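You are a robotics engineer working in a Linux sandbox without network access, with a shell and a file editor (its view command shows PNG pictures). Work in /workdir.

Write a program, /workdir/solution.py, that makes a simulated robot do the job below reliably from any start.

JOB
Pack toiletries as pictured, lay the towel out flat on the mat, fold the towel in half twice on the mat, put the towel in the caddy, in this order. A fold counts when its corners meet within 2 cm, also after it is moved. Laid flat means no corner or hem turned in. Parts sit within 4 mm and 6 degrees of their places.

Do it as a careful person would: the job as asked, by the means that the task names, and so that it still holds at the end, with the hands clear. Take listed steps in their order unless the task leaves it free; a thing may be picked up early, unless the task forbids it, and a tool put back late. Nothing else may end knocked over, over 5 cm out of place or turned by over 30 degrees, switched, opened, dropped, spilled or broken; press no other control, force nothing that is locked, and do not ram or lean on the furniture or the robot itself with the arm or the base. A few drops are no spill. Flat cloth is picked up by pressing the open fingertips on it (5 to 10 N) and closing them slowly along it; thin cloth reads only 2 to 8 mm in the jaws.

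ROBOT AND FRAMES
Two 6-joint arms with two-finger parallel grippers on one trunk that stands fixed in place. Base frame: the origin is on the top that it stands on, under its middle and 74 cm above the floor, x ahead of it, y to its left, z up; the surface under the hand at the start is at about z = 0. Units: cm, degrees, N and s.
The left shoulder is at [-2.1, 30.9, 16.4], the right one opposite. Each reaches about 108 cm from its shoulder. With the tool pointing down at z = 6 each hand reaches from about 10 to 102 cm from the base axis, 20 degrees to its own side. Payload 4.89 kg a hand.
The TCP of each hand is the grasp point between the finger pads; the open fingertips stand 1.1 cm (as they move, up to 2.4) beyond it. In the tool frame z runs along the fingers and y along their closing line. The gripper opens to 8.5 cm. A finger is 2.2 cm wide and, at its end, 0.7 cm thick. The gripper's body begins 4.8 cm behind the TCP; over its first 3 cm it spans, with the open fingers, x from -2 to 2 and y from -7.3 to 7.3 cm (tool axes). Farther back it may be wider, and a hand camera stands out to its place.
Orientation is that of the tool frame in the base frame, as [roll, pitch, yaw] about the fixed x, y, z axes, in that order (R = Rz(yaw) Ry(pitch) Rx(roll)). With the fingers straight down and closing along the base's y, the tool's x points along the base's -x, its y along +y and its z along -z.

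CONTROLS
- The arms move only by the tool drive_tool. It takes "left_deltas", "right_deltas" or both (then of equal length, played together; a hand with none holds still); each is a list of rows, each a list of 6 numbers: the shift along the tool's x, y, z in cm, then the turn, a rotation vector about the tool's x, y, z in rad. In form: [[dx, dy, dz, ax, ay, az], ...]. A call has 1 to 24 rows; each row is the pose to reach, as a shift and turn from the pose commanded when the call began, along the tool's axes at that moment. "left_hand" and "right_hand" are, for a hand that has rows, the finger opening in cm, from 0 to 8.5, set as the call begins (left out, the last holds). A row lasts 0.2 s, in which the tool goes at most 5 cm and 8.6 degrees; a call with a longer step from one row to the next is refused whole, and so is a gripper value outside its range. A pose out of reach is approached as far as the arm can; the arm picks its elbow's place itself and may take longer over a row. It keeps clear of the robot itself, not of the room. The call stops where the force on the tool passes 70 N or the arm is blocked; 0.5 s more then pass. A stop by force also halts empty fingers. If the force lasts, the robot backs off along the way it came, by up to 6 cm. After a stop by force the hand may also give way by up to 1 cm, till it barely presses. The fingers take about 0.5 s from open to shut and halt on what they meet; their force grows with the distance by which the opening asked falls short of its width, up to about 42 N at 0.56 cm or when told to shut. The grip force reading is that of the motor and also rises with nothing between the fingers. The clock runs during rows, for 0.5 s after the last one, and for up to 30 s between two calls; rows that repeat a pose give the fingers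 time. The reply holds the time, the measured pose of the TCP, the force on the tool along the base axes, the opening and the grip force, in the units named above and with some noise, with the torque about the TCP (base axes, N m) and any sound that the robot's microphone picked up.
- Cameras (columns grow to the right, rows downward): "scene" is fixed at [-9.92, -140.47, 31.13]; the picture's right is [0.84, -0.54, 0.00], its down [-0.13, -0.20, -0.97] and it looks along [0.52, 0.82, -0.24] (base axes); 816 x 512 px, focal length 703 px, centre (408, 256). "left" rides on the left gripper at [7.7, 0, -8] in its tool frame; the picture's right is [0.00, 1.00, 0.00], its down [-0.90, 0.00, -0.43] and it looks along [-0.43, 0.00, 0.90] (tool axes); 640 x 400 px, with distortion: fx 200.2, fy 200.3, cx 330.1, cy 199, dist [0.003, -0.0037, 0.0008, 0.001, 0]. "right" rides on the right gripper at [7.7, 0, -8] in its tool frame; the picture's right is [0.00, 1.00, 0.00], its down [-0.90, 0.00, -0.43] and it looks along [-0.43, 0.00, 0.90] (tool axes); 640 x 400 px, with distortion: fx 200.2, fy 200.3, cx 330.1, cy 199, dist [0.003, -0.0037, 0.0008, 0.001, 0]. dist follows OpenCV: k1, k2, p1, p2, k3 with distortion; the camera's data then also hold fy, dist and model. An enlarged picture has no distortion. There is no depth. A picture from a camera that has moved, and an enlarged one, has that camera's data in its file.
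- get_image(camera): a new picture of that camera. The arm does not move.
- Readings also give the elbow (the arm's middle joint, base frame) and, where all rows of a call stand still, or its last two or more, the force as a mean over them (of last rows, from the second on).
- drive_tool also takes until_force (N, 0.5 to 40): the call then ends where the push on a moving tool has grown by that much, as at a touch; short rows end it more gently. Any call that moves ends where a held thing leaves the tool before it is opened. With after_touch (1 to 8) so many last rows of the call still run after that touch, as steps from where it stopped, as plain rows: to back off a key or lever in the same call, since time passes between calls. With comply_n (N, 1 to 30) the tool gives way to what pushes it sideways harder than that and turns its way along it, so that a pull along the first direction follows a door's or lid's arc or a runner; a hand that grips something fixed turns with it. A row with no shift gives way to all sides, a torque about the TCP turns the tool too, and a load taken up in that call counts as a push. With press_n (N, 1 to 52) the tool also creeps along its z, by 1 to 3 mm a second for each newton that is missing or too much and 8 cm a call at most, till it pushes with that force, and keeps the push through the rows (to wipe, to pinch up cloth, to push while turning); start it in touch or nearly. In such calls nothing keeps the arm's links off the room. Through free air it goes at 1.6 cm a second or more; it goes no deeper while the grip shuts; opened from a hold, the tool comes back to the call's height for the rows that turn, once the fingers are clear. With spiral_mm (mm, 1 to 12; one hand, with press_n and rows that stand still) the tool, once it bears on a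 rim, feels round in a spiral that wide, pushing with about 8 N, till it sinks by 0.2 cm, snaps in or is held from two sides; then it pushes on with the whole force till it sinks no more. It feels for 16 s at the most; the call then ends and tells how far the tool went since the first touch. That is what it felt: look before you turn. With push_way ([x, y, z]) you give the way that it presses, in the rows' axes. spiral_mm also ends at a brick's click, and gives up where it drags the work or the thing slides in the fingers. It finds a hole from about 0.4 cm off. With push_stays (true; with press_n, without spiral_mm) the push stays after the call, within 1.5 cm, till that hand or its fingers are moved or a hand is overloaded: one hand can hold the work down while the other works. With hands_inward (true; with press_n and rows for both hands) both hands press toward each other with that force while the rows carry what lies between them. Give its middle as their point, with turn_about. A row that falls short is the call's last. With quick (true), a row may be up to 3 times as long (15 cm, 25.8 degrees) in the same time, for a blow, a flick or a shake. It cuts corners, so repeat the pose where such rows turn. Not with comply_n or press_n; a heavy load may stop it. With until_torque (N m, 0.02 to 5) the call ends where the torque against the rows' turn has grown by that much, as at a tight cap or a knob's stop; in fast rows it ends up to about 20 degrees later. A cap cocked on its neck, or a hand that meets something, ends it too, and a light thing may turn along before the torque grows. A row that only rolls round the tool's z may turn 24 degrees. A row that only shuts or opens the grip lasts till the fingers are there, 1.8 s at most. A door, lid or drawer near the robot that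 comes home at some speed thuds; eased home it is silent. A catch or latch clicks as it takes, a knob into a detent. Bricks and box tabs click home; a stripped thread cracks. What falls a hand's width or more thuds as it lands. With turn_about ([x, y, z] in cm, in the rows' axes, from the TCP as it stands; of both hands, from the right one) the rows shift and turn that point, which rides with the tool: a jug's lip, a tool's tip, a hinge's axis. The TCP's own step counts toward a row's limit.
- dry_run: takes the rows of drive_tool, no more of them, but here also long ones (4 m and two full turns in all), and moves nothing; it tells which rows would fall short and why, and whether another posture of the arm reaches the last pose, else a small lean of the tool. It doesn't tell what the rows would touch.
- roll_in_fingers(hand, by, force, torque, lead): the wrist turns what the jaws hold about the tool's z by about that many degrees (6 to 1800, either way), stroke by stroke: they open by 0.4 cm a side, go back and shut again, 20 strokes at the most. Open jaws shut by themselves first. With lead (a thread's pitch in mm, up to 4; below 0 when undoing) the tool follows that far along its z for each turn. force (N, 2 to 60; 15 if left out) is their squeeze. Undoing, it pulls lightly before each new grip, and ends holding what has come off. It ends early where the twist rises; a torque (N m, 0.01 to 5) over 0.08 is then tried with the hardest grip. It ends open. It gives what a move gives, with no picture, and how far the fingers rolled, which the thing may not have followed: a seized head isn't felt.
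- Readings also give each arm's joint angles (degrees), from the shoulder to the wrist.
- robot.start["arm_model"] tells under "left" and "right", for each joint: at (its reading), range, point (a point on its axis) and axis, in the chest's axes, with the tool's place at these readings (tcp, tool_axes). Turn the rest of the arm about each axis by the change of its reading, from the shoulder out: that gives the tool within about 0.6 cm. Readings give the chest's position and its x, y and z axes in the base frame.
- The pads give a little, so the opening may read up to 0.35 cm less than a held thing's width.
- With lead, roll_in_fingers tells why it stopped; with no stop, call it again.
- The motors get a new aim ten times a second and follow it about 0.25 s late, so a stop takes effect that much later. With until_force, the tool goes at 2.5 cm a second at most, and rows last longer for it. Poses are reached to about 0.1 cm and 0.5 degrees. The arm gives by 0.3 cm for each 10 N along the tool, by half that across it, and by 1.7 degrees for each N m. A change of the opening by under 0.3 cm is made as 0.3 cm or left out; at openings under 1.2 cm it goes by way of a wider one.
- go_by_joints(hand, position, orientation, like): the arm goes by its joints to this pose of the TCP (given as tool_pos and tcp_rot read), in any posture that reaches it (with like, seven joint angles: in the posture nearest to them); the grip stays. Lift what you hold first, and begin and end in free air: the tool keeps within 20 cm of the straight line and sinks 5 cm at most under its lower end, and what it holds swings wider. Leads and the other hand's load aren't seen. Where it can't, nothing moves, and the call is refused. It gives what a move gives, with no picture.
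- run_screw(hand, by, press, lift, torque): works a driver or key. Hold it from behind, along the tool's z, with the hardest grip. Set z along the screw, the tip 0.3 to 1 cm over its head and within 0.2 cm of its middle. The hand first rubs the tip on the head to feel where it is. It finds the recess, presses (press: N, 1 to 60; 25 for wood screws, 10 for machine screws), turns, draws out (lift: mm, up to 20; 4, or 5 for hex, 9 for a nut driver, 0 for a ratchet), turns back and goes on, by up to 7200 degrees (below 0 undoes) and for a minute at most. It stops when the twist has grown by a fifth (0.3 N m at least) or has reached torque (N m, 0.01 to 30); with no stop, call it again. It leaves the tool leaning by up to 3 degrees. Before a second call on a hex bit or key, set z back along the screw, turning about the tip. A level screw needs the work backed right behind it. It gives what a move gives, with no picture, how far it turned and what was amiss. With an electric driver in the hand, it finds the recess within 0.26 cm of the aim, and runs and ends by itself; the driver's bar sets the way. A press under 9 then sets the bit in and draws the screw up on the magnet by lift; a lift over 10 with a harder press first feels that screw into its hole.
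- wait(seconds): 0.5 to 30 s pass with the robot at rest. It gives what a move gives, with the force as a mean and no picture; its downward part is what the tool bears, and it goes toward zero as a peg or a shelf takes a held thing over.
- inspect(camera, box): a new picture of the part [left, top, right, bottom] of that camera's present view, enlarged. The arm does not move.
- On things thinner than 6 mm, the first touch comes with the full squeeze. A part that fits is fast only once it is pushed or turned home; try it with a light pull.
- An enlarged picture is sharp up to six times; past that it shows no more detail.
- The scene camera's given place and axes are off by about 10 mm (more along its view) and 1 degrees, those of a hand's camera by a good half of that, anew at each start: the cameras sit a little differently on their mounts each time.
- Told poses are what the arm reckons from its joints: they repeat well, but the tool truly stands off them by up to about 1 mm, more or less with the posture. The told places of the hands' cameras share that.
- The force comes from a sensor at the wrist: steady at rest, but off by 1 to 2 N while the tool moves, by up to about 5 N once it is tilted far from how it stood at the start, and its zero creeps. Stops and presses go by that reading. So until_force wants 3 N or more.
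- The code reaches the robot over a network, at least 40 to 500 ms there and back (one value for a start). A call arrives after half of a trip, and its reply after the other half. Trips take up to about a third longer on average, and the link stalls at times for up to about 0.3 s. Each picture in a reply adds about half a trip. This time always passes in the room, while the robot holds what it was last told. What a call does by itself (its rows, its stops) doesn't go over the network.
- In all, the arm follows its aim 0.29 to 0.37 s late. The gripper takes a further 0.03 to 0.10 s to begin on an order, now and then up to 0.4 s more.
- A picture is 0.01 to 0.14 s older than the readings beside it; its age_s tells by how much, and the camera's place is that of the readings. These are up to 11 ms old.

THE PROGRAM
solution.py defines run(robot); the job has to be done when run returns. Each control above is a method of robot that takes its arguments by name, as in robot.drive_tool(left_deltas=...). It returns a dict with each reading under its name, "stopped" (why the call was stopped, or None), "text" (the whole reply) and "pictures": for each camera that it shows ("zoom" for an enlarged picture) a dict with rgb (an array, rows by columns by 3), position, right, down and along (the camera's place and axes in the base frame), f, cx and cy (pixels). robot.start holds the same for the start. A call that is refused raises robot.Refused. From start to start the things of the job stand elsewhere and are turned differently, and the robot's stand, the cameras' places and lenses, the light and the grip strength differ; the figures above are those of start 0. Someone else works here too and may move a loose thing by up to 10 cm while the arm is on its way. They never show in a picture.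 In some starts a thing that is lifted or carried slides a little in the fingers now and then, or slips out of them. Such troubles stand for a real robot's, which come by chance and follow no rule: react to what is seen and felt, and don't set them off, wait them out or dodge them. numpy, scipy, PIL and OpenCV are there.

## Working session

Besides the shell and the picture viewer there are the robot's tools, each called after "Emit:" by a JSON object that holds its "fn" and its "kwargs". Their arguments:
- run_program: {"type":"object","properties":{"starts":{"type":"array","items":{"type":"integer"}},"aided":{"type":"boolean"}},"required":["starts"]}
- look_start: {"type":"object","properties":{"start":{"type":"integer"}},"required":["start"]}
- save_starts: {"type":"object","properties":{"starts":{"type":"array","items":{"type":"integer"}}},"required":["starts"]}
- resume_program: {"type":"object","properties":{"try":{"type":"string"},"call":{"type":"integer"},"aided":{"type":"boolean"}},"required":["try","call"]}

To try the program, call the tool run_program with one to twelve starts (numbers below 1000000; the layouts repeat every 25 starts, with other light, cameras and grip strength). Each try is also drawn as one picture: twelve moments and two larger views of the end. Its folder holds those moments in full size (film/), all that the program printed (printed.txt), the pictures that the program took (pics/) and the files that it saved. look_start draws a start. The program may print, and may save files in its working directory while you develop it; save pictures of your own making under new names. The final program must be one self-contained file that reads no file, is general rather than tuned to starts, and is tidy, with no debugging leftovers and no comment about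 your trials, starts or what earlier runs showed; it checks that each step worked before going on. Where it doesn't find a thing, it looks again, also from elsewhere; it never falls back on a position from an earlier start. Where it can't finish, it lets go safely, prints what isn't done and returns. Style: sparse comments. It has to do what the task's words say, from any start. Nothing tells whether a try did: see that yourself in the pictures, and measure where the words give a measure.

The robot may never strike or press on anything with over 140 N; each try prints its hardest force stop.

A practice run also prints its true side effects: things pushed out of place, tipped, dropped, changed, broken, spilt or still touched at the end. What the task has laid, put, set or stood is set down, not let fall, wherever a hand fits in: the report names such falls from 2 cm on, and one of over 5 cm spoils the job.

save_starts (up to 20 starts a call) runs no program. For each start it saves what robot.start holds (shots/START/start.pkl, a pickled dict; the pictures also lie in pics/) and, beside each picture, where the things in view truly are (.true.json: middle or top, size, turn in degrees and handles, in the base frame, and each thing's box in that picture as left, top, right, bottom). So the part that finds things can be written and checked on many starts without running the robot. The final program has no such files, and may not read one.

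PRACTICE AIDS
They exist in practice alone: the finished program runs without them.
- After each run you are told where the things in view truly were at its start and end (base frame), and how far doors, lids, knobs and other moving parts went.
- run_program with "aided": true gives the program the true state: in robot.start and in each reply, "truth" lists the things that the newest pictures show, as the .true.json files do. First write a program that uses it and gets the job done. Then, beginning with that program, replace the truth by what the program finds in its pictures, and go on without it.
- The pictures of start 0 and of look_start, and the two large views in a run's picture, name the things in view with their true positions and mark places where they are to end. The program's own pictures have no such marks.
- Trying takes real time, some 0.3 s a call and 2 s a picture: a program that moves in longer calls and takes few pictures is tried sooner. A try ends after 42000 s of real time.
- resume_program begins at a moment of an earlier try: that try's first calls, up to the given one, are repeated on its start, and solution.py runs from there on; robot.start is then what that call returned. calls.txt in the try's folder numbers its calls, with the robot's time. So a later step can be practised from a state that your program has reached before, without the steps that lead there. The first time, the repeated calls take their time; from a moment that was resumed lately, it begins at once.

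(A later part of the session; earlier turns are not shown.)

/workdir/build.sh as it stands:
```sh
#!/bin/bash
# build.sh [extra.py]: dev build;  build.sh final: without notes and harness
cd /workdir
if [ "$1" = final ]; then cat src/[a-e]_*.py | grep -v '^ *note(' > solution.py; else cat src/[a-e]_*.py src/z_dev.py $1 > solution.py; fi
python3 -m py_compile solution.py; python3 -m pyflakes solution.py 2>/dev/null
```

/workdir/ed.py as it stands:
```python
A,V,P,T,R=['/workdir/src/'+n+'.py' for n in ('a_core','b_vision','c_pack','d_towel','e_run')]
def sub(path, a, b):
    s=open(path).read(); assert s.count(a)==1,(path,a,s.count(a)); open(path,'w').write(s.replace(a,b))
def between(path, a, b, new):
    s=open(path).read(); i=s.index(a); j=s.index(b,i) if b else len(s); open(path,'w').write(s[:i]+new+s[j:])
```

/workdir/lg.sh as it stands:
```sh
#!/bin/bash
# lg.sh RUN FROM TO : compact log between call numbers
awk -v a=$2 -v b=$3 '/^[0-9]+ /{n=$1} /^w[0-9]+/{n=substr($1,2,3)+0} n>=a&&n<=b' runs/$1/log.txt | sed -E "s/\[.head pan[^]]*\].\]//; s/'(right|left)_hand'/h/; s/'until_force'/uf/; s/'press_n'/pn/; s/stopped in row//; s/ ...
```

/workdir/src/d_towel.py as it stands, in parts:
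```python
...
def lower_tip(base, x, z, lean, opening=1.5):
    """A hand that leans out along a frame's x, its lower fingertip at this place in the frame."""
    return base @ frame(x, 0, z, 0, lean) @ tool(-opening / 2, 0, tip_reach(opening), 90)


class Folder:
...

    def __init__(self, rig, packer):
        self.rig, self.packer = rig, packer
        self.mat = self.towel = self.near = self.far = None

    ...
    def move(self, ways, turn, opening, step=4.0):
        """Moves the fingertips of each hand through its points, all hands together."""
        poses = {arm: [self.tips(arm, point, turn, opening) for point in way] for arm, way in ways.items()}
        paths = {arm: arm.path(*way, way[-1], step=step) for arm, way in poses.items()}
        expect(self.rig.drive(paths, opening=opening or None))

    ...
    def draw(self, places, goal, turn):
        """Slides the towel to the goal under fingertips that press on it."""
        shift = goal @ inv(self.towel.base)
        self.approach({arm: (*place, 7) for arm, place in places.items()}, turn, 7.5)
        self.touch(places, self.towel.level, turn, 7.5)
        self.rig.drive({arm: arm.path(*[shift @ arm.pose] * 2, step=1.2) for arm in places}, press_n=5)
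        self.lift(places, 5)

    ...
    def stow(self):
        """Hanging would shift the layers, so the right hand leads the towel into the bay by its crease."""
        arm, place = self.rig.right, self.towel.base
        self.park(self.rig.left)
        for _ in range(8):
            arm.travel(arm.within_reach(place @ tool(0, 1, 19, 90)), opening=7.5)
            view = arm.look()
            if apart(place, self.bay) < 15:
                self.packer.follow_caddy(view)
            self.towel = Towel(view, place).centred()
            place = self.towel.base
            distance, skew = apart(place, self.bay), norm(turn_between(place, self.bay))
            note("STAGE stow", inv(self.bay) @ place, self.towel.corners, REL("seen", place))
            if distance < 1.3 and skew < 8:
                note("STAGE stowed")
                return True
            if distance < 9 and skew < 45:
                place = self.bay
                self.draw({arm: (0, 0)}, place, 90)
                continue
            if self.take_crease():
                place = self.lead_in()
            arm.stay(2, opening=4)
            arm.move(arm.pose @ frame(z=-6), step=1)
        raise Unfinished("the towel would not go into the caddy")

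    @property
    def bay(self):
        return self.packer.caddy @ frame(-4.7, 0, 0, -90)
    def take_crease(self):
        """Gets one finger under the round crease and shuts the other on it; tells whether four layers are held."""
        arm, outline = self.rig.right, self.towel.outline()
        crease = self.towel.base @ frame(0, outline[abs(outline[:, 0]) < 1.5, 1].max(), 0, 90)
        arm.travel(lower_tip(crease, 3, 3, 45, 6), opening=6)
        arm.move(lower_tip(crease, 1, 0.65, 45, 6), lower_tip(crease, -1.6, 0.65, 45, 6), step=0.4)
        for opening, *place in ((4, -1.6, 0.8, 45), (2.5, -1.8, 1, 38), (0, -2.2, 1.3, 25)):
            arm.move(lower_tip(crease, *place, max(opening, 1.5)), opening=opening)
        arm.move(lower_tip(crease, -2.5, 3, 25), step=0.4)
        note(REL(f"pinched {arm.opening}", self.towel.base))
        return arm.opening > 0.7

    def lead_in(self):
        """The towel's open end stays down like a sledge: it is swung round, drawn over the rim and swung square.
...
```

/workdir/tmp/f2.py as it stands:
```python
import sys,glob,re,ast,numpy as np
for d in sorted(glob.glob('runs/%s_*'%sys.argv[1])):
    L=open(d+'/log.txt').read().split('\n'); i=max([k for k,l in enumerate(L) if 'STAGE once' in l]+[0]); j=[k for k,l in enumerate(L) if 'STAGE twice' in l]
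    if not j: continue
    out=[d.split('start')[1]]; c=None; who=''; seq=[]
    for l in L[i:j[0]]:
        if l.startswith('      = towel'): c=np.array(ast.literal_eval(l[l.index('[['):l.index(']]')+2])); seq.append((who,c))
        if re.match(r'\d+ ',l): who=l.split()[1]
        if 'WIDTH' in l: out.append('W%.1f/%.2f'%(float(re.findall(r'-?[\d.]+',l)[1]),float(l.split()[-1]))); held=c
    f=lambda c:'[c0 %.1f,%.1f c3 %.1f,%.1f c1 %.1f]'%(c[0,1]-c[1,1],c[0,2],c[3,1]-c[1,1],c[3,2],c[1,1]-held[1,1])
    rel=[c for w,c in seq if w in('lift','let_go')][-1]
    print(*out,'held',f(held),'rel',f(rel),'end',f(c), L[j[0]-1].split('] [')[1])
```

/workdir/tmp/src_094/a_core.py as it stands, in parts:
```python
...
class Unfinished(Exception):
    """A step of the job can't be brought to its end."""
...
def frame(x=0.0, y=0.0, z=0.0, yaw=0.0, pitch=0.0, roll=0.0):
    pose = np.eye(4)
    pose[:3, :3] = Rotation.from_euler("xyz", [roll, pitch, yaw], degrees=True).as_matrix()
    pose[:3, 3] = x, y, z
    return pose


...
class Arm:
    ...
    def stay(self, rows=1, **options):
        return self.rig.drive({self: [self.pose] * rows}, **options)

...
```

```bash
cd /workdir && python3 tmp/f2.py 098 | sed 's/held.*rel/rel/; s/end.*//'; python3 s2.py 098
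```

```text
30 W11.1/0.63 W10.5/-0.23 rel [c0 11.2,3.1 c3 10.0,4.6 c1 0.0] 
33 W9.9/0.76 W9.3/0.33 rel [c0 0.4,2.2 c3 -1.2,1.6 c1 0.0] 
37 W10.3/1.00 W9.5/0.20 rel [c0 9.9,3.3 c3 6.5,6.0 c1 0.0] 
38 W10.5/-0.76 W11.2/-0.23 rel [c0 11.9,2.9 c3 10.0,4.2 c1 0.0] 
41 W9.7/-1.42 W11.0/-0.23 rel [c0 12.7,2.9 c3 11.4,4.0 c1 0.0] 
42 W9.7/-0.66 W10.2/-0.00 rel [c0 0.1,2.3 c3 -0.7,2.0 c1 0.0] 
44 W9.9/-1.19 W11.0/-0.16 rel [c0 12.6,2.9 c3 11.2,4.1 c1 0.0] 
54 W10.6/1.53 W9.2/0.17 rel [c0 10.1,3.2 c3 7.2,5.8 c1 0.0] 
30: f f p0.4 p0.43 @55 once (-0.1 -0.7)(-0.8 0.1) p0.95 @74 twice (-0.8 0.5)(-0.8 0.0)(0.2 -0.8) =1.6 t3.8
33: f f p0.45 p0.59 @61 once (-0.2 -1.5)(-0.1 -0.8) p1.04 @80 twice (-0.4 0.4)(-0.1 -0.8)(0.3 -1.2) =1.7 t3.6
37: f f p0.6 p0.48 @55 once (-0.4 -1.6)(0.2 -0.9) p1.24 @74 twice (-0.1 0.1)(0.2 -0.9)(0.3 -0.9) =1.1 t3.3
38: f f p0.62 p0.39 @59 once (-0.2 -1.3)(0.0 -0.9) p0.9 @78 twice (0.0 0.0)(0.1 -0.9)(1.0 -1.1) =1.5 t3.3
41: f f p0.49 p0.65 @58 once (0.0 -1.2)(0.0 -0.5) p0.95 @77 twice (-0.3 -0.1)(0.0 -0.5)(0.5 -1.0) =1.2 t3.8
42: f f p0.45 p0.45 @59 once (-0.1 -1.4)(0.0 -0.8) p0.8 @78 twice (-0.7 0.1)(0.1 -0.7)(0.1 -0.7) =1.1 t3.4
44: f f p0.44 p0.48 @60 once (-0.3 -1.0)(-0.2 -0.5) p1.12 @79 twice (-0.4 0.1)(-0.2 -0.5)(-0.3 -0.9) =1.0 t3.4
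54: f f p0.61 p0.41 @58 once (-0.5 -1.2)(-0.1 -0.3) p1.25 @77 twice (-0.3 0.5)(-0.1 -0.4)(-0.1 -0.5) =1.0 t3.4
```

```bash
cd /workdir; cat > tmp/e.py <<'EOF'
from ed import *
between(T,'''            if distance < 9 and skew < 45:''','''        raise Unfinished("the towel would not go''','''            if distance < 9 and skew < 45:
                place = self.bay
                self.draw({arm: (0, 0)}, place, 90)
            elif place[1, 3] > self.LEANING_REACH:
                place = frame(34, self.LEANING_REACH - 1.5, 0, 5)
                self.draw({arm: (0, 0)}, place, 90)
            else:
                if self.take_crease():
                    place = self.lead_in()
                arm.stay(2, opening=4)
                arm.move(arm.pose @ frame(z=-6), step=1)
''')
sub(T,'''    def __init__(self, rig, packer):
        self.rig, self.packer = rig, packer''','''    LEANING_REACH = 9.0

    def __init__(self, rig, packer):
        self.rig, self.packer = rig, packer''')
sub(T,'lower_tip(crease, 3, 3, 45, 6), opening=6)','lower_tip(crease, 3, 3, 45, 6), 9, opening=6)')
EOF
PYTHONPATH=. python3 tmp/e.py; ./build.sh; cp -r src tmp/src_099
```

```text
(no output)
```

Emit:
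{"fn": "run_program", "kwargs": {"starts": [55,56,57,58,59,60,61,62,63,64,67,69], "aided": true}}

```text
start 55: the program ran to its end; ended at 533 s after 210 calls; force stops 0; side effects: none; picture: runs/099_start55/film.png
truly, at the start (base frame, cm): caddy middle [36.5, -41.8, 1.6], turned -90.0 degrees; soap dish middle [31.5, -18.5, 1.3], turned -90.0 degrees; pink soap middle [40.0, -18.5, 1.6], turned -85.0 degrees; travel shampoo middle [46.0, -26.6, 5.1], turned 0.0 degrees; soap dish lid middle [48.3, -18.5, 1.5], turned -90.0 degrees; shampoo cap middle [35.0, -26.6, 1.3], turned 90.0 degrees; towel middle [32.9, 29.8, 0.4], its own corners [[20.6, 53.6, 0.5], [17.4, 9.7, 0.5], [44.8, 6.7, 0.4], [47.3, 49.8, 0.4]], 100% lying open; mat top [38.5, 17.0, 0.2], turned -90.0 degrees; caddy top [31.8, -41.8, 0.4], turned -90.0 degrees; caddy leaflet middle [64.7, -31.9, 13.3], turned -90.0 degrees; white toiletry tray middle [40.0, -21.0, 0.6], turned -90.0 degrees
truly, at the end (base frame, cm): caddy middle [36.5, -41.8, 1.6], turned -90.0 degrees; soap dish middle [49.2, -38.0, 1.3], turned -90.0 degrees; pink soap middle [49.3, -38.0, 2.0], turned -90.0 degrees; travel shampoo middle [49.3, -47.6, 5.1], turned -90.0 degrees; soap dish lid middle [49.2, -38.0, 2.6], turned -90.0 degrees; shampoo cap middle [49.3, -47.6, 9.5], turned 90.0 degrees; towel middle [32.0, -42.3, 1.6], its own corners [[21.6, -35.7, 2.4], [22.3, -36.0, 0.7], [21.7, -35.8, 1.3], [21.1, -36.1, 1.8]], 27% lying open; mat top [38.5, 17.0, 0.2], turned -90.0 degrees; caddy top [31.8, -41.9, 0.4], turned -90.0 degrees; emergency lantern middle [47.3, 66.4, 7.5], turned -90.0 degrees; wifi router middle [48.1, 77.8, 7.3], turned -90.0 degrees; mosquito trap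 middle [47.0, 54.5, 6.8], turned -90.0 degrees; caddy leaflet middle [64.7, -31.9, 13.3], turned -90.0 degrees; green lead middle [32.0, 63.8, 0.2]; yellow lead middle [22.5, 60.3, 0.2]; charging chart middle [63.9, 89.0, 18.7], turned -90.0 degrees

start 56: the program ran to its end; ended at 441 s after 212 calls; force stops 0; side effects: none; picture: runs/099_start56/film.png
truly, at the start (base frame, cm): caddy middle [34.5, -92.2, 1.6], turned -89.0 degrees; soap dish middle [30.7, -69.4, 1.3], turned -89.0 degrees; pink soap middle [39.2, -69.3, 1.6], turned -84.0 degrees; travel shampoo middle [45.3, -77.4, 5.1], turned 1.0 degrees; soap dish lid middle [47.5, -69.3, 1.5], turned -89.0 degrees; shampoo cap middle [34.3, -77.5, 1.3], turned 91.0 degrees; towel middle [34.6, -21.3, 0.4], its own corners [[21.6, 2.2, 1.0], [19.6, -41.8, 0.4], [47.1, -44.2, 0.4], [49.1, -0.2, 0.3]], 100% lying open; mat top [38.5, -33.0, 0.2], turned -90.0 degrees; caddy top [29.8, -92.3, 0.4], turned -89.0 degrees; mosquito trap middle [47.0, 4.5, 6.8], turned -90.0 degrees; emergency lantern middle [47.3, 16.4, 7.5], turned -90.0 degrees; green lead middle [32.0, 13.8, 0.2]; wifi router middle [48.1, 27.8, 7.3], turned -90.0 degrees; yellow lead middle [22.5, 10.3, 0.2]; white toiletry tray middle [39.2, -71.8, 0.6], turned -89.0 degrees
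truly, at the end (base frame, cm): caddy middle [34.5, -92.3, 1.6], turned -89.0 degrees; soap dish middle [47.2, -88.3, 1.3], turned -90.0 degrees; travel shampoo middle [47.2, -98.0, 5.1], turned -90.0 degrees; soap dish lid middle [47.2, -88.3, 2.6], turned -90.0 degrees; shampoo cap middle [47.2, -98.0, 9.5], turned 91.0 degrees; towel middle [29.4, -93.3, 1.6], its own corners [[20.6, -85.3, 2.3], [20.0, -86.6, 0.7], [19.6, -85.9, 1.2], [19.8, -85.4, 1.7]], 27% lying open; mat top [38.5, -33.0, 0.2], turned -90.0 degrees; caddy top [29.8, -92.3, 0.4], turned -89.0 degrees; charging chart middle [63.9, 39.0, 18.7], turned -90.0 degrees; battery pack middle [47.1, 61.2, 6.9], turned -90.0 degrees; caddy leaflet middle [64.6, -82.0, 13.3], turned -90.0 degrees; wifi router middle [48.1, 27.8, 7.3], turned -90.0 degrees; green small plug middle [34.2, 28.5, 0.5], turned 0.0 degrees; green wide plug middle [29.8, 28.7, 0.5], turned 0.0 degrees; yellow small plug middle [24.7, 24.2, 0.6], turned 0.0 degrees; emergency lantern middle [47.3, 16.4, 7.5], turned -90.0 degrees

start 57: the program ran to its end; ended at 426 s after 214 calls; force stops 0; side effects: none; picture: runs/099_start57/film.png
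truly, at the start (base frame, cm): caddy middle [36.3, -43.5, 1.6], turned -89.0 degrees; soap dish middle [28.3, -19.2, 1.3], turned -95.0 degrees; pink soap middle [36.8, -19.9, 1.6], turned -90.0 degrees; travel shampoo middle [42.1, -28.5, 5.1], turned -5.0 degrees; soap dish lid middle [45.1, -20.6, 1.5], turned -95.0 degrees; shampoo cap middle [31.1, -27.6, 1.3], turned 85.0 degrees; towel middle [36.8, 28.9, 0.4], its own corners [[23.5, 52.1, 1.0], [22.3, 8.1, 0.4], [49.8, 6.4, 0.4], [50.6, 49.8, 0.5]], 100% lying open; mat top [38.5, 17.0, 0.2], turned -90.0 degrees; caddy top [31.6, -43.6, 0.4], turned -89.0 degrees; caddy leaflet middle [64.6, -32.0, 13.3], turned -90.0 degrees; white toiletry tray middle [36.6, -22.4, 0.6], turned -95.0 degrees
truly, at the end (base frame, cm): caddy middle [36.4, -43.6, 1.6], turned -89.0 degrees; soap dish middle [49.2, -39.6, 1.3], turned -89.0 degrees; pink soap middle [49.3, -39.6, 2.0], turned -89.0 degrees; travel shampoo middle [49.3, -49.2, 5.1], turned -89.0 degrees; soap dish lid middle [49.2, -39.6, 2.6], turned -89.0 degrees; shampoo cap middle [49.3, -49.2, 9.5], turned 86.0 degrees; towel middle [32.0, -44.3, 1.7], its own corners [[22.0, -37.1, 2.3], [22.1, -38.5, 0.7], [21.7, -38.1, 1.2], [21.3, -37.9, 1.8]], 27% lying open; mat top [38.5, 17.0, 0.2], turned -90.0 degrees; caddy top [31.7, -43.6, 0.4], turned -89.0 degrees; emergency lantern middle [47.3, 66.4, 7.5], turned -90.0 degrees; mosquito trap middle [47.0, 54.5, 6.8], turned -90.0 degrees; wifi router middle [48.1, 77.8, 7.3], turned -90.0 degrees; green lead middle [32.0, 63.8, 0.2]; caddy leaflet middle [64.6, -32.0, 13.3], turned -90.0 degrees; green small plug middle [34.2, 78.5, 0.5], turned 0.0 degrees; green wide plug middle [29.8, 78.7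, 0.5], turned 0.0 degrees

start 58: the program ran to its end; ended at 552 s after 220 calls; force stops 0; side effects: none; picture: runs/099_start58/film.png
truly, at the start (base frame, cm): caddy middle [31.1, -61.9, 1.6], turned -94.0 degrees; soap dish middle [31.5, -38.5, 1.3], turned -90.0 degrees; pink soap middle [40.0, -38.5, 1.6], turned -85.0 degrees; travel shampoo middle [46.0, -46.6, 5.1], turned 0.0 degrees; soap dish lid middle [48.3, -38.5, 1.5], turned -90.0 degrees; shampoo cap middle [35.0, -46.6, 1.3], turned 90.0 degrees; towel middle [37.8, 10.8, 0.5], its own corners [[23.0, 33.2, 1.0], [25.0, -10.7, 0.4], [52.3, -10.6, 0.4], [48.9, 29.9, 1.5]], 99% lying open; mat top [38.5, -3.0, 0.2], turned -90.0 degrees; caddy top [26.4, -61.5, 0.4], turned -94.0 degrees; mosquito trap middle [47.0, 34.5, 6.8], turned -90.0 degrees
truly, at the end (base frame, cm): caddy middle [31.1, -61.9, 1.6], turned -94.0 degrees; soap dish middle [44.2, -59.1, 1.3], turned -94.0 degrees; pink soap middle [44.2, -59.2, 2.0], turned -94.0 degrees; travel shampoo middle [43.4, -68.7, 5.1], turned -94.0 degrees; soap dish lid middle [44.2, -59.1, 2.6], turned -94.0 degrees; shampoo cap middle [43.4, -68.7, 9.5], turned 85.0 degrees; towel middle [26.9, -61.9, 1.6], its own corners [[17.4, -54.2, 2.2], [17.6, -54.8, 0.7], [17.3, -54.5, 1.3], [16.7, -54.8, 1.7]], 27% lying open; mat top [38.5, -3.0, 0.2], turned -90.0 degrees; caddy top [26.5, -61.6, 0.4], turned -94.0 degrees; emergency lantern middle [47.3, 46.4, 7.5], turned -90.0 degrees; mosquito trap middle [47.0, 34.5, 6.8], turned -90.0 degrees; wifi router middle [48.1, 57.8, 7.3], turned -90.0 degrees; green lead middle [32.0, 43.8, 0.2]; green small plug middle [34.2, 58.5, 0.5], turned 0.0 degrees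; yellow small plug middle [24.7, 54.2, 0.6], turned 0.0 degrees; green wide plug middle [29.8, 58.7, 0.5], turned 0.0 degrees

start 59: the program ran to its end; ended at 462 s after 237 calls; force stops 3, the hardest at 70 N; side effects: none; picture: runs/099_start59/film.png
truly, at the start (base frame, cm): caddy middle [33.4, -92.8, 1.6], turned -93.0 degrees; soap dish middle [28.5, -68.5, 1.3], turned -91.0 degrees; pink soap middle [37.0, -68.7, 1.6], turned -86.0 degrees; travel shampoo middle [42.8, -76.9, 5.1], turned -1.0 degrees; soap dish lid middle [45.3, -68.9, 1.5], turned -91.0 degrees; shampoo cap middle [31.8, -76.7, 1.3], turned 89.0 degrees; towel middle [42.1, -21.4, 0.4], its own corners [[27.9, 1.2, 0.3], [28.6, -43.0, 0.4], [56.2, -43.2, 0.4], [54.9, 0.8, 0.8]], 100% lying open; mat top [38.5, -33.0, 0.2], turned -90.0 degrees; caddy top [28.7, -92.5, 0.4], turned -93.0 degrees; mosquito trap middle [46.7, 4.7, 6.8], turned -93.0 degrees; emergency lantern middle [47.3, 16.4, 7.5], turned -90.0 degrees; green lead middle [32.0, 13.8, 0.2]; wifi router middle [48.1, 27.8, 7.3], turned -90.0 degrees; white toiletry tray middle [37.0, -71.2, 0.6], turned -91.0 degrees; yellow lead middle [22.5, 10.3, 0.2]; green small plug middle [34.2, 28.5, 0.5], turned 0.0 degrees
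truly, at the end (base frame, cm): caddy middle [33.1, -93.7, 1.6], turned -93.0 degrees; soap dish middle [46.1, -90.6, 1.3], turned -93.0 degrees; pink soap middle [37.0, -68.7, 1.6], turned -86.0 degrees; travel shampoo middle [42.8, -76.9, 5.1], turned -1.0 degrees; soap dish lid middle [45.3, -68.9, 1.5], turned -91.0 degrees; shampoo cap middle [31.8, -76.7, 1.3], turned 89.0 degrees; towel middle [42.1, -21.4, 0.4], its own corners [[27.9, 1.2, 0.3], [28.6, -43.0, 0.4], [56.2, -43.2, 0.4], [54.9, 0.8, 0.8]], 100% lying open; mat top [38.5, -33.0, 0.2], turned -90.0 degrees; caddy top [28.4, -93.5, 0.4], turned -93.0 degrees; caddy leaflet middle [64.3, -81.9, 13.3], turned -90.0 degrees; white toiletry tray middle [37.0, -71.2, 0.6], turned -91.0 degrees; battery pack middle [47.1, 61.2, 6.9], turned -90.0 degrees; charging chart middle [63.9, 39.0, 18.7], turned -90.0 degrees
Not done: packing the toiletries; laying out, folding and stowing the towel (the soap dish would not go into its place).

start 60: the program ran to its end; ended at 634 s after 282 calls; force stops 0; side effects: none; picture: runs/099_start60/film.png
truly, at the start (base frame, cm): caddy middle [33.9, -93.4, 1.6], turned -89.0 degrees; soap dish middle [32.1, -69.2, 1.3], turned -90.0 degrees; pink soap middle [40.6, -69.3, 1.6], turned -85.0 degrees; travel shampoo middle [46.6, -77.4, 5.1], turned 0.0 degrees; soap dish lid middle [48.9, -69.3, 1.5], turned -90.0 degrees; shampoo cap middle [35.6, -77.4, 1.3], turned 90.0 degrees; towel middle [31.8, -20.9, 0.4], its own corners [[19.0, 2.7, 0.6], [16.7, -41.3, 0.4], [44.2, -43.8, 0.4], [46.3, -0.2, 0.3]], 100% lying open; mat top [38.5, -33.0, 0.2], turned -90.0 degrees; caddy top [29.2, -93.5, 0.4], turned -89.0 degrees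; mosquito trap middle [47.0, 4.5, 6.8], turned -90.0 degrees; emergency lantern middle [47.3, 16.4, 7.5], turned -90.0 degrees; green lead middle [32.0, 13.8, 0.2]; yellow lead middle [22.5, 10.3, 0.2]; wifi router middle [48.1, 27.8, 7.3], turned -90.0 degrees; white toiletry tray middle [40.6, -71.8, 0.6], turned -90.0 degrees
truly, at the end (base frame, cm): caddy middle [34.0, -93.5, 1.6], turned -89.0 degrees; soap dish middle [46.7, -89.5, 1.3], turned -89.0 degrees; travel shampoo middle [46.7, -99.1, 5.1], turned -90.0 degrees; soap dish lid middle [46.7, -89.5, 2.6], turned -89.0 degrees; shampoo cap middle [46.7, -99.1, 9.5], turned 90.0 degrees; towel middle [29.1, -93.6, 1.6], its own corners [[19.1, -86.7, 2.4], [19.2, -87.2, 0.7], [18.7, -86.9, 1.4], [18.5, -87.3, 1.9]], 27% lying open; mat top [38.5, -33.0, 0.2], turned -90.0 degrees; caddy top [29.3, -93.5, 0.4], turned -89.0 degrees; charging chart middle [63.9, 39.0, 18.7], turned -90.0 degrees; caddy leaflet middle [64.6, -82.0, 13.3], turned -90.0 degrees; wifi router middle [48.1, 27.8, 7.3], turned -90.0 degrees; green small plug middle [34.2, 28.5, 0.5], turned 0.0 degrees; green wide plug middle [29.8, 28.7, 0.5], turned 0.0 degrees; emergency lantern middle [47.3, 16.4, 7.5], turned -90.0 degrees; white toiletry tray middle [40.7, -71.8, 0.6], turned -90.0 degrees

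start 61: the program ran to its end; ended at 457 s after 220 calls; force stops 0; side effects: none; picture: runs/099_start61/film.png
truly, at the start (base frame, cm): caddy middle [36.2, -42.0, 1.6], turned -91.0 degrees; soap dish middle [31.5, -18.5, 1.3], turned -90.0 degrees; pink soap middle [40.0, -18.5, 1.6], turned -85.0 degrees; travel shampoo middle [46.0, -26.6, 5.1], turned 0.0 degrees; soap dish lid middle [48.3, -18.5, 1.5], turned -90.0 degrees; shampoo cap middle [35.0, -26.6, 1.3], turned 90.0 degrees; towel middle [39.2, 30.2, 0.4], its own corners [[28.8, 53.8, 0.6], [22.9, 10.6, 0.4], [50.3, 6.9, 0.4], [54.8, 50.3, 0.9]], 100% lying open; mat top [38.5, 17.0, 0.2], turned -90.0 degrees; caddy top [31.5, -41.9, 0.4], turned -91.0 degrees; caddy leaflet middle [64.6, -32.0, 13.3], turned -90.0 degrees; white toiletry tray middle [40.0, -21.0, 0.6], turned -90.0 degrees
truly, at the end (base frame, cm): caddy middle [36.2, -41.9, 1.6], turned -91.0 degrees; soap dish middle [49.0, -38.4, 1.3], turned -91.0 degrees; pink soap middle [49.0, -38.4, 2.0], turned -91.0 degrees; travel shampoo middle [48.8, -47.9, 5.1], turned -91.0 degrees; soap dish lid middle [49.0, -38.4, 2.6], turned -91.0 degrees; shampoo cap middle [48.8, -47.9, 9.5], turned 89.0 degrees; towel middle [31.6, -42.8, 1.6], its own corners [[21.9, -35.7, 3.0], [21.9, -36.2, 0.7], [21.6, -36.2, 1.3], [20.9, -36.1, 1.8]], 27% lying open; mat top [38.5, 17.0, 0.2], turned -90.0 degrees; caddy top [31.5, -41.9, 0.4], turned -91.0 degrees; emergency lantern middle [47.3, 66.4, 7.5], turned -90.0 degrees; mosquito trap middle [47.0, 54.8, 6.8], turned -90.0 degrees; wifi router middle [48.1, 77.8, 7.3], turned -90.0 degrees; caddy leaflet middle [64.6, -32.0, 13.3], turned -90.0 degrees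; green lead middle [32.0, 63.8, 0.2]; green small plug middle [34.2, 78.5, 0.5], turned 0.0 degrees; yellow lead middle [22.5, 60.3, 0.2]

start 62: the program ran to its end; ended at 504 s after 239 calls; force stops 0; side effects: none; picture: runs/099_start62/film.png
truly, at the start (base frame, cm): caddy middle [36.4, -41.8, 1.6], turned -87.0 degrees; soap dish middle [30.2, -18.6, 1.3], turned -90.0 degrees; pink soap middle [38.7, -18.6, 1.6], turned -85.0 degrees; travel shampoo middle [44.7, -26.7, 5.1], turned 0.0 degrees; soap dish lid middle [47.0, -18.6, 1.5], turned -90.0 degrees; shampoo cap middle [33.7, -26.7, 1.3], turned 90.0 degrees; towel middle [33.6, 30.9, 0.4], its own corners [[20.7, 54.5, 0.3], [18.6, 10.4, 0.4], [46.0, 8.0, 0.4], [47.7, 51.7, 0.2]], 100% lying open; mat top [38.5, 17.0, 0.2], turned -90.0 degrees; caddy top [31.7, -42.0, 0.4], turned -87.0 degrees; caddy leaflet middle [64.6, -32.0, 13.3], turned -90.0 degrees; white toiletry tray middle [38.7, -21.1, 0.6], turned -90.0 degrees
truly, at the end (base frame, cm): caddy middle [36.5, -41.8, 1.6], turned -87.0 degrees; soap dish middle [49.1, -37.4, 1.3], turned -87.0 degrees; pink soap middle [49.0, -37.4, 2.0], turned -88.0 degrees; travel shampoo middle [49.5, -46.9, 5.1], turned -87.0 degrees; soap dish lid middle [49.1, -37.4, 2.6], turned -87.0 degrees; shampoo cap middle [49.5, -46.9, 9.5], turned 107.0 degrees; towel middle [32.2, -42.2, 1.6], its own corners [[22.3, -35.5, 2.4], [22.4, -35.7, 0.7], [22.0, -35.6, 1.3], [21.0, -36.2, 1.7]], 27% lying open; mat top [38.5, 17.0, 0.2], turned -90.0 degrees; caddy top [31.8, -42.0, 0.4], turned -87.0 degrees; emergency lantern middle [47.3, 66.4, 7.5], turned -90.0 degrees; mosquito trap middle [46.2, 55.4, 6.8],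 turned -93.0 degrees; caddy leaflet middle [64.6, -32.0, 13.3], turned -90.0 degrees; green lead middle [32.0, 63.8, 0.2]; charging chart middle [63.8, 89.0, 18.7], turned -90.0 degrees; white toiletry tray middle [38.7, -21.1, 0.6], turned -90.0 degrees

start 63: the program ran to its end; ended at 454 s after 213 calls; force stops 0; side effects: none; picture: runs/099_start63/film.png
truly, at the start (base frame, cm): caddy middle [34.4, -92.2, 1.6], turned -85.0 degrees; soap dish middle [31.5, -68.5, 1.3], turned -90.0 degrees; pink soap middle [40.0, -68.5, 1.6], turned -85.0 degrees; travel shampoo middle [46.0, -76.6, 5.1], turned 0.0 degrees; soap dish lid middle [48.3, -68.5, 1.5], turned -90.0 degrees; shampoo cap middle [35.0, -76.6, 1.3], turned 90.0 degrees; towel middle [31.7, -20.2, 0.4], its own corners [[19.1, 2.9, 0.6], [17.0, -41.0, 0.4], [44.6, -42.6, 0.4], [45.1, 0.6, 0.1]], 100% lying open; mat top [38.5, -33.0, 0.2], turned -90.0 degrees; caddy top [29.7, -92.5, 0.4], turned -85.0 degrees; mosquito trap middle [47.0, 4.6, 6.9], turned -89.0 degrees; emergency lantern middle [47.3, 16.4, 7.5], turned -90.0 degrees; green lead middle [32.0, 13.8, 0.2]; yellow lead middle [22.5, 10.3, 0.2]; white toiletry tray middle [40.0, -71.0, 0.6], turned -90.0 degrees; wifi router middle [48.1, 27.8, 7.3], turned -90.0 degrees
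truly, at the end (base frame, cm): caddy middle [34.4, -92.2, 1.6], turned -85.0 degrees; soap dish middle [46.8, -87.4, 1.3], turned -85.0 degrees; pink soap middle [46.9, -87.4, 2.0], turned -86.0 degrees; travel shampoo middle [47.5, -96.9, 5.1], turned -85.0 degrees; soap dish lid middle [46.8, -87.4, 2.6], turned -85.0 degrees; shampoo cap middle [47.5, -96.9, 9.5], turned 98.0 degrees; towel middle [29.3, -93.5, 1.6], its own corners [[19.4, -87.1, 2.5], [19.2, -87.5, 0.7], [18.7, -87.5, 1.4], [18.2, -88.1, 1.8]], 26% lying open; mat top [38.5, -33.0, 0.2], turned -90.0 degrees; caddy top [29.7, -92.6, 0.4], turned -85.0 degrees; caddy leaflet middle [64.6, -82.0, 13.3], turned -90.0 degrees; charging chart middle [63.9, 39.0, 18.7], turned -90.0 degrees; battery pack middle [47.1, 61.2, 6.9], turned -90.0 degrees; wifi router middle [48.1, 27.8, 7.3], turned -90.0 degrees; green small plug middle [34.2, 28.5, 0.5], turned 0.0 degrees; green wide plug middle [29.8, 28.6, 0.5], turned 0.0 degrees; yellow small plug middle [24.7, 24.2, 0.6], turned 0.0 degrees

start 64: the program ran to its end; ended at 455 s after 210 calls; force stops 0; side effects: none; picture: runs/099_start64/film.png
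truly, at the start (base frame, cm): caddy middle [33.2, -91.1, 1.6], turned -89.0 degrees; soap dish middle [31.5, -68.5, 1.3], turned -90.0 degrees; pink soap middle [40.0, -68.5, 1.6], turned -85.0 degrees; travel shampoo middle [46.0, -76.6, 5.1], turned 0.0 degrees; soap dish lid middle [48.3, -68.5, 1.5], turned -90.0 degrees; shampoo cap middle [35.0, -76.6, 1.3], turned 90.0 degrees; towel middle [33.8, -19.8, 0.4], its own corners [[23.7, 5.0, 0.8], [16.6, -38.5, 0.3], [43.6, -44.0, 0.4], [50.4, -0.5, 0.3]], 100% lying open; mat top [38.5, -33.0, 0.2], turned -90.0 degrees; caddy top [28.5, -91.2, 0.4], turned -89.0 degrees; mosquito trap middle [47.0, 4.5, 6.8], turned -90.0 degrees; emergency lantern middle [47.3, 16.4, 7.5], turned -90.0 degrees; green lead middle [32.0, 13.8, 0.2]; wifi router middle [48.1, 27.8, 7.3], turned -90.0 degrees; yellow lead middle [22.5, 10.3, 0.2]; white toiletry tray middle [40.0, -71.0, 0.6], turned -90.0 degrees; green small plug middle [34.2, 28.5, 0.5], turned 0.0 degrees
truly, at the end (base frame, cm): caddy middle [33.3, -91.1, 1.6], turned -89.0 degrees; soap dish middle [45.9, -86.9, 1.3], turned -89.0 degrees; travel shampoo middle [46.2, -96.5, 5.1], turned -89.0 degrees; soap dish lid middle [45.9, -86.9, 2.6], turned -89.0 degrees; shampoo cap middle [46.2, -96.5, 9.5], turned 92.0 degrees; towel middle [29.5, -92.3, 1.7], its own corners [[20.5, -85.2, 2.4], [19.6, -85.7, 0.7], [19.0, -85.6, 1.3], [19.4, -85.7, 1.8]], 27% lying open; mat top [38.5, -33.0, 0.2], turned -90.0 degrees; caddy top [28.6, -91.2, 0.4], turned -89.0 degrees; charging chart middle [63.9, 39.0, 18.7], turned -90.0 degrees; caddy leaflet middle [64.9, -82.5, 13.3], turned -90.0 degrees; battery pack middle [47.1, 61.2, 6.9], turned -90.0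 degrees; wifi router middle [48.1, 27.8, 7.3], turned -90.0 degrees; green small plug middle [34.2, 28.5, 0.5], turned 0.0 degrees; green wide plug middle [29.8, 28.7, 0.5], turned 0.0 degrees; yellow small plug middle [24.7, 24.2, 0.6], turned 0.0 degrees; emergency lantern middle [47.3, 16.4, 7.5], turned -90.0 degrees

start 67: the program ran to its end; ended at 467 s after 224 calls; force stops 0; side effects: none; picture: runs/099_start67/film.png
truly, at the start (base frame, cm): caddy middle [34.6, -91.5, 1.6], turned -93.0 degrees; soap dish middle [31.5, -68.5, 1.3], turned -90.0 degrees; pink soap middle [40.0, -68.5, 1.6], turned -85.0 degrees; travel shampoo middle [46.0, -76.6, 5.1], turned 0.0 degrees; soap dish lid middle [48.3, -68.5, 1.5], turned -90.0 degrees; shampoo cap middle [35.0, -76.6, 1.3], turned 90.0 degrees; towel middle [33.9, -18.8, 0.4], its own corners [[19.5, 3.6, 0.7], [20.9, -40.5, 0.4], [48.5, -40.1, 0.4], [45.4, 1.9, 1.4]], 100% lying open; mat top [38.5, -33.0, 0.2], turned -90.0 degrees; caddy top [29.9, -91.3, 0.4], turned -93.0 degrees; mosquito trap middle [46.2, 6.6, 6.8], turned -98.0 degrees; emergency lantern middle [47.3, 16.4, 7.5], turned -90.0 degrees; green lead middle [32.0, 13.8, 0.2]; yellow lead middle [22.5, 10.3, 0.2]; white toiletry tray middle [40.0, -71.0, 0.6], turned -90.0 degrees; wifi router middle [48.1, 27.8, 7.3], turned -90.0 degrees; yellow small plug middle [24.7, 24.2, 0.6], turned 0.0 degrees
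truly, at the end (base frame, cm): caddy middle [34.7, -91.7, 1.6], turned -94.0 degrees; soap dish middle [47.7, -88.6, 1.3], turned -94.0 degrees; pink soap middle [47.6, -88.7, 2.0], turned -94.0 degrees; travel shampoo middle [47.0, -98.2, 5.1], turned -94.0 degrees; soap dish lid middle [47.7, -88.6, 2.6], turned -94.0 degrees; shampoo cap middle [47.0, -98.2, 9.5], turned 86.0 degrees; towel middle [30.5, -91.8, 1.7], its own corners [[21.3, -83.8, 2.3], [21.3, -84.8, 0.7], [20.8, -84.7, 1.4], [20.5, -84.4, 2.1]], 27% lying open; mat top [38.5, -33.0, 0.2], turned -90.0 degrees; caddy top [30.1, -91.4, 0.4], turned -94.0 degrees; charging chart middle [63.9, 39.0, 18.7], turned -90.0 degrees; battery pack middle [47.1, 61.2, 6.9], turned -90.0 degrees; caddy leaflet middle [64.6, -82.0, 13.3], turned -90.0 degrees; wifi router middle [48.1, 27.8, 7.3], turned -90.0 degrees; green small plug middle [34.2, 28.5, 0.5], turned 0.0 degrees; green wide plug middle [29.8, 28.7, 0.5], turned 0.0 degrees; yellow small plug middle [24.7, 24.2, 0.6], turned 0.0 degrees

start 69: the program ran to its end; ended at 504 s after 223 calls; force stops 0; side effects: none; picture: runs/099_start69/film.png
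truly, at the start (base frame, cm): caddy middle [36.5, -37.1, 1.6], turned -92.0 degrees; soap dish middle [22.2, -14.2, 1.3], turned -87.0 degrees; pink soap middle [30.7, -13.8, 1.6], turned -82.0 degrees; travel shampoo middle [37.1, -21.6, 5.1], turned 3.0 degrees; soap dish lid middle [39.0, -13.4, 1.5], turned -87.0 degrees; shampoo cap middle [26.1, -22.1, 1.3], turned 93.0 degrees; towel middle [37.0, 34.7, 0.5], its own corners [[17.9, 53.5, 0.3], [27.9, 11.3, 0.4], [54.9, 16.2, 0.4], [44.6, 54.8, 2.0]], 100% lying open; mat top [38.5, 22.0, 0.2], turned -90.0 degrees; caddy top [31.8, -36.9, 0.4], turned -92.0 degrees; caddy leaflet middle [64.6, -27.0, 13.3], turned -90.0 degrees; white toiletry tray middle [30.8, -16.3, 0.6], turned -87.0 degrees; mosquito trap middle [47.0, 59.5, 6.8], turned -90.0 degrees
truly, at the end (base frame, cm): caddy middle [36.6, -37.1, 1.6], turned -92.0 degrees; soap dish middle [49.5, -33.8, 1.3], turned -93.0 degrees; travel shampoo middle [49.1, -43.4, 5.1], turned -92.0 degrees; soap dish lid middle [49.5, -33.8, 2.6], turned -93.0 degrees; shampoo cap middle [49.1, -43.4, 9.5], turned 91.0 degrees; towel middle [32.7, -37.6, 1.7], its own corners [[23.7, -30.0, 2.3], [23.8, -29.8, 0.7], [23.9, -29.5, 1.4], [22.2, -30.7, 1.8]], 27% lying open; mat top [38.5, 22.0, 0.2], turned -90.0 degrees; caddy top [31.9, -36.9, 0.4], turned -92.0 degrees; emergency lantern middle [47.3, 71.4, 7.5], turned -90.0 degrees; mosquito trap middle [47.0, 59.5, 6.8], turned -90.0 degrees; wifi router middle [48.1, 82.8, 7.3], turned -90.0 degrees; caddy leaflet middle [64.6, -27.0, 13.3], turned -90.0 degrees; green lead middle [32.0, 68.8, 0.2]; charging chart middle [63.9, 94.0, 18.7], turned -90.0 degrees
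```

```bash
cd /workdir && python3 s2.py 099; cat runs/099_*/printed.txt
```

```text
55: f f p0.43 p0.43 @158 once (-0.5 -1.2)(-0.2 -0.5) p1.08 @175 twice (-0.3 -0.2)(-0.2 -0.5)(0.1 -1.0) =1.0 t3.1 @203 END (-0.3 -0.7)(-0.2 -0.6)(0.1 -1.2) =1.2 t3.7 c1(-14.2 5.8)
56: f f p0.41 p0.41 @160 once (-0.5 -1.1)(-0.7 -0.6) p0.84 @177 twice (-1.2 0.7)(-0.7 -0.6)(-1.3 -0.6) =1.4 t3.2 @205 END (-1.3 0.6)(-0.7 -0.4)(-1.2 -0.2) =1.4 t3.7 c1(-14.5 5.7)
57: f f p0.43 p0.48 @160 once (-0.4 -1.0)(-0.2 -0.4) p0.92 @179 twice (-1.1 0.3)(-0.2 -0.5)(-0.5 -0.8) =1.3 t3.3 @207 END (-1.4 -0.1)(-0.4 -0.4)(-0.6 -0.8) =1.4 t3.9 c1(-14.3 5.1)
58: SB@53:pick f f p0.48 p0.48 @167 once (0.1 -0.9)(-0.3 -0.3) p0.96 @186 twice (-0.7 0.2)(-0.3 -0.3)(0.1 -0.8) =1.3 t3.6 @213 END (-0.6 -0.2)(-0.4 -0.3)(-0.0 -1.0) =1.0 t4.3 c1(-13.4 7.1)
59: STOP@24 SB@24:place SB@38:grip SB@52:grip SB@66:grip STOP@80 SB@80:grip SB@94:grip SB@108:grip STOP@122 SB@122:grip SB@136:grip SB@150:grip SB@164:grip SB@178:grip SB@192:grip SB@206:grip SB@220:grip STOP@234 SB@234:grip # UNFINISHED the soap dish would not go into its place
60: STOP@42 SB@42:place SB@67:pick STOP@101 SB@101:carry REACH@110 SB@110:carry SB@124:pack SB@136:pack f f p0.44 p0.6 @224 once (-0.2 -1.1)(-0.4 -0.4) p1.12 @241 twice (-0.5 0.3)(-0.3 -0.4)(0.0 -0.7) =1.1 t3.4 @275 END (-0.4 0.0)(-0.3 -0.5)(0.1 -0.6) =0.8 t3.8 c1(-14.8 6.3)
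61: f f p0.45 p0.49 @157 once (-0.3 -1.0)(0.0 -0.5) p0.94 @178 twice (-0.1 0.2)(0.0 -0.5)(0.0 -1.0) =1.2 t3.3 @213 END (-0.4 0.0)(-0.0 -0.3)(-0.0 -1.0) =1.1 t3.9 c1(-14.2 5.8)
62: STOP@21 SB@21:carry SB@33:pack f f p0.44 p0.4 @178 once (-0.3 -1.2)(0.0 -0.6) p1.0 @197 twice (0.2 0.0)(0.1 -0.6)(0.6 -1.4) =1.5 t3.4 @232 END (-0.3 -0.1)(-0.1 -0.3)(0.5 -1.3) =1.4 t4.0 c1(-14.1 6.1)
63: f f p0.59 p0.49 @160 once (-0.1 -1.5)(-0.1 -1.0) p1.04 @179 twice (-0.5 0.5)(0.0 -0.9)(0.5 -1.2) =2.0 t3.7 @206 END (-0.4 0.2)(0.1 -0.5)(0.6 -1.0) =1.6 t4.0 c1(-15.1 4.8)
64: f STOP@132 STOP@132 f p0.44 p0.44 @156 once (-0.3 -1.4)(-0.3 -0.7) p1.17 @175 twice (-0.5 0.8)(-0.3 -0.7)(0.0 -0.6) =1.5 t3.5 @203 END (-0.5 0.9)(-0.1 -0.6)(-0.0 -0.2) =1.6 t4.1 c1(-13.7 5.4)
67: STOP@39 SB@39:carry f f p0.41 p0.41 @170 once (-0.3 -1.4)(0.1 -0.6) p0.76 @189 twice (-1.2 -0.2)(0.0 -0.7)(-0.3 -0.9) =1.3 t3.6 @217 END (-1.0 0.0)(-0.1 -0.5)(-0.4 -0.8) =1.0 t4.3 c1(-13.4 6.9)
69: f f p0.44 p0.48 @163 once (0.1 -0.6)(-0.4 0.0) p1.09 @182 twice (0.2 0.7)(-0.4 0.0)(1.1 -1.2) =2.1 t3.6 @216 END (0.2 -0.1)(-0.4 0.1)(0.8 -1.6) =2.1 t4.6 c1(-12.7 7.3)
Not done: packing the toiletries; laying out, folding and stowing the towel (the soap dish would not go into its place).
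```

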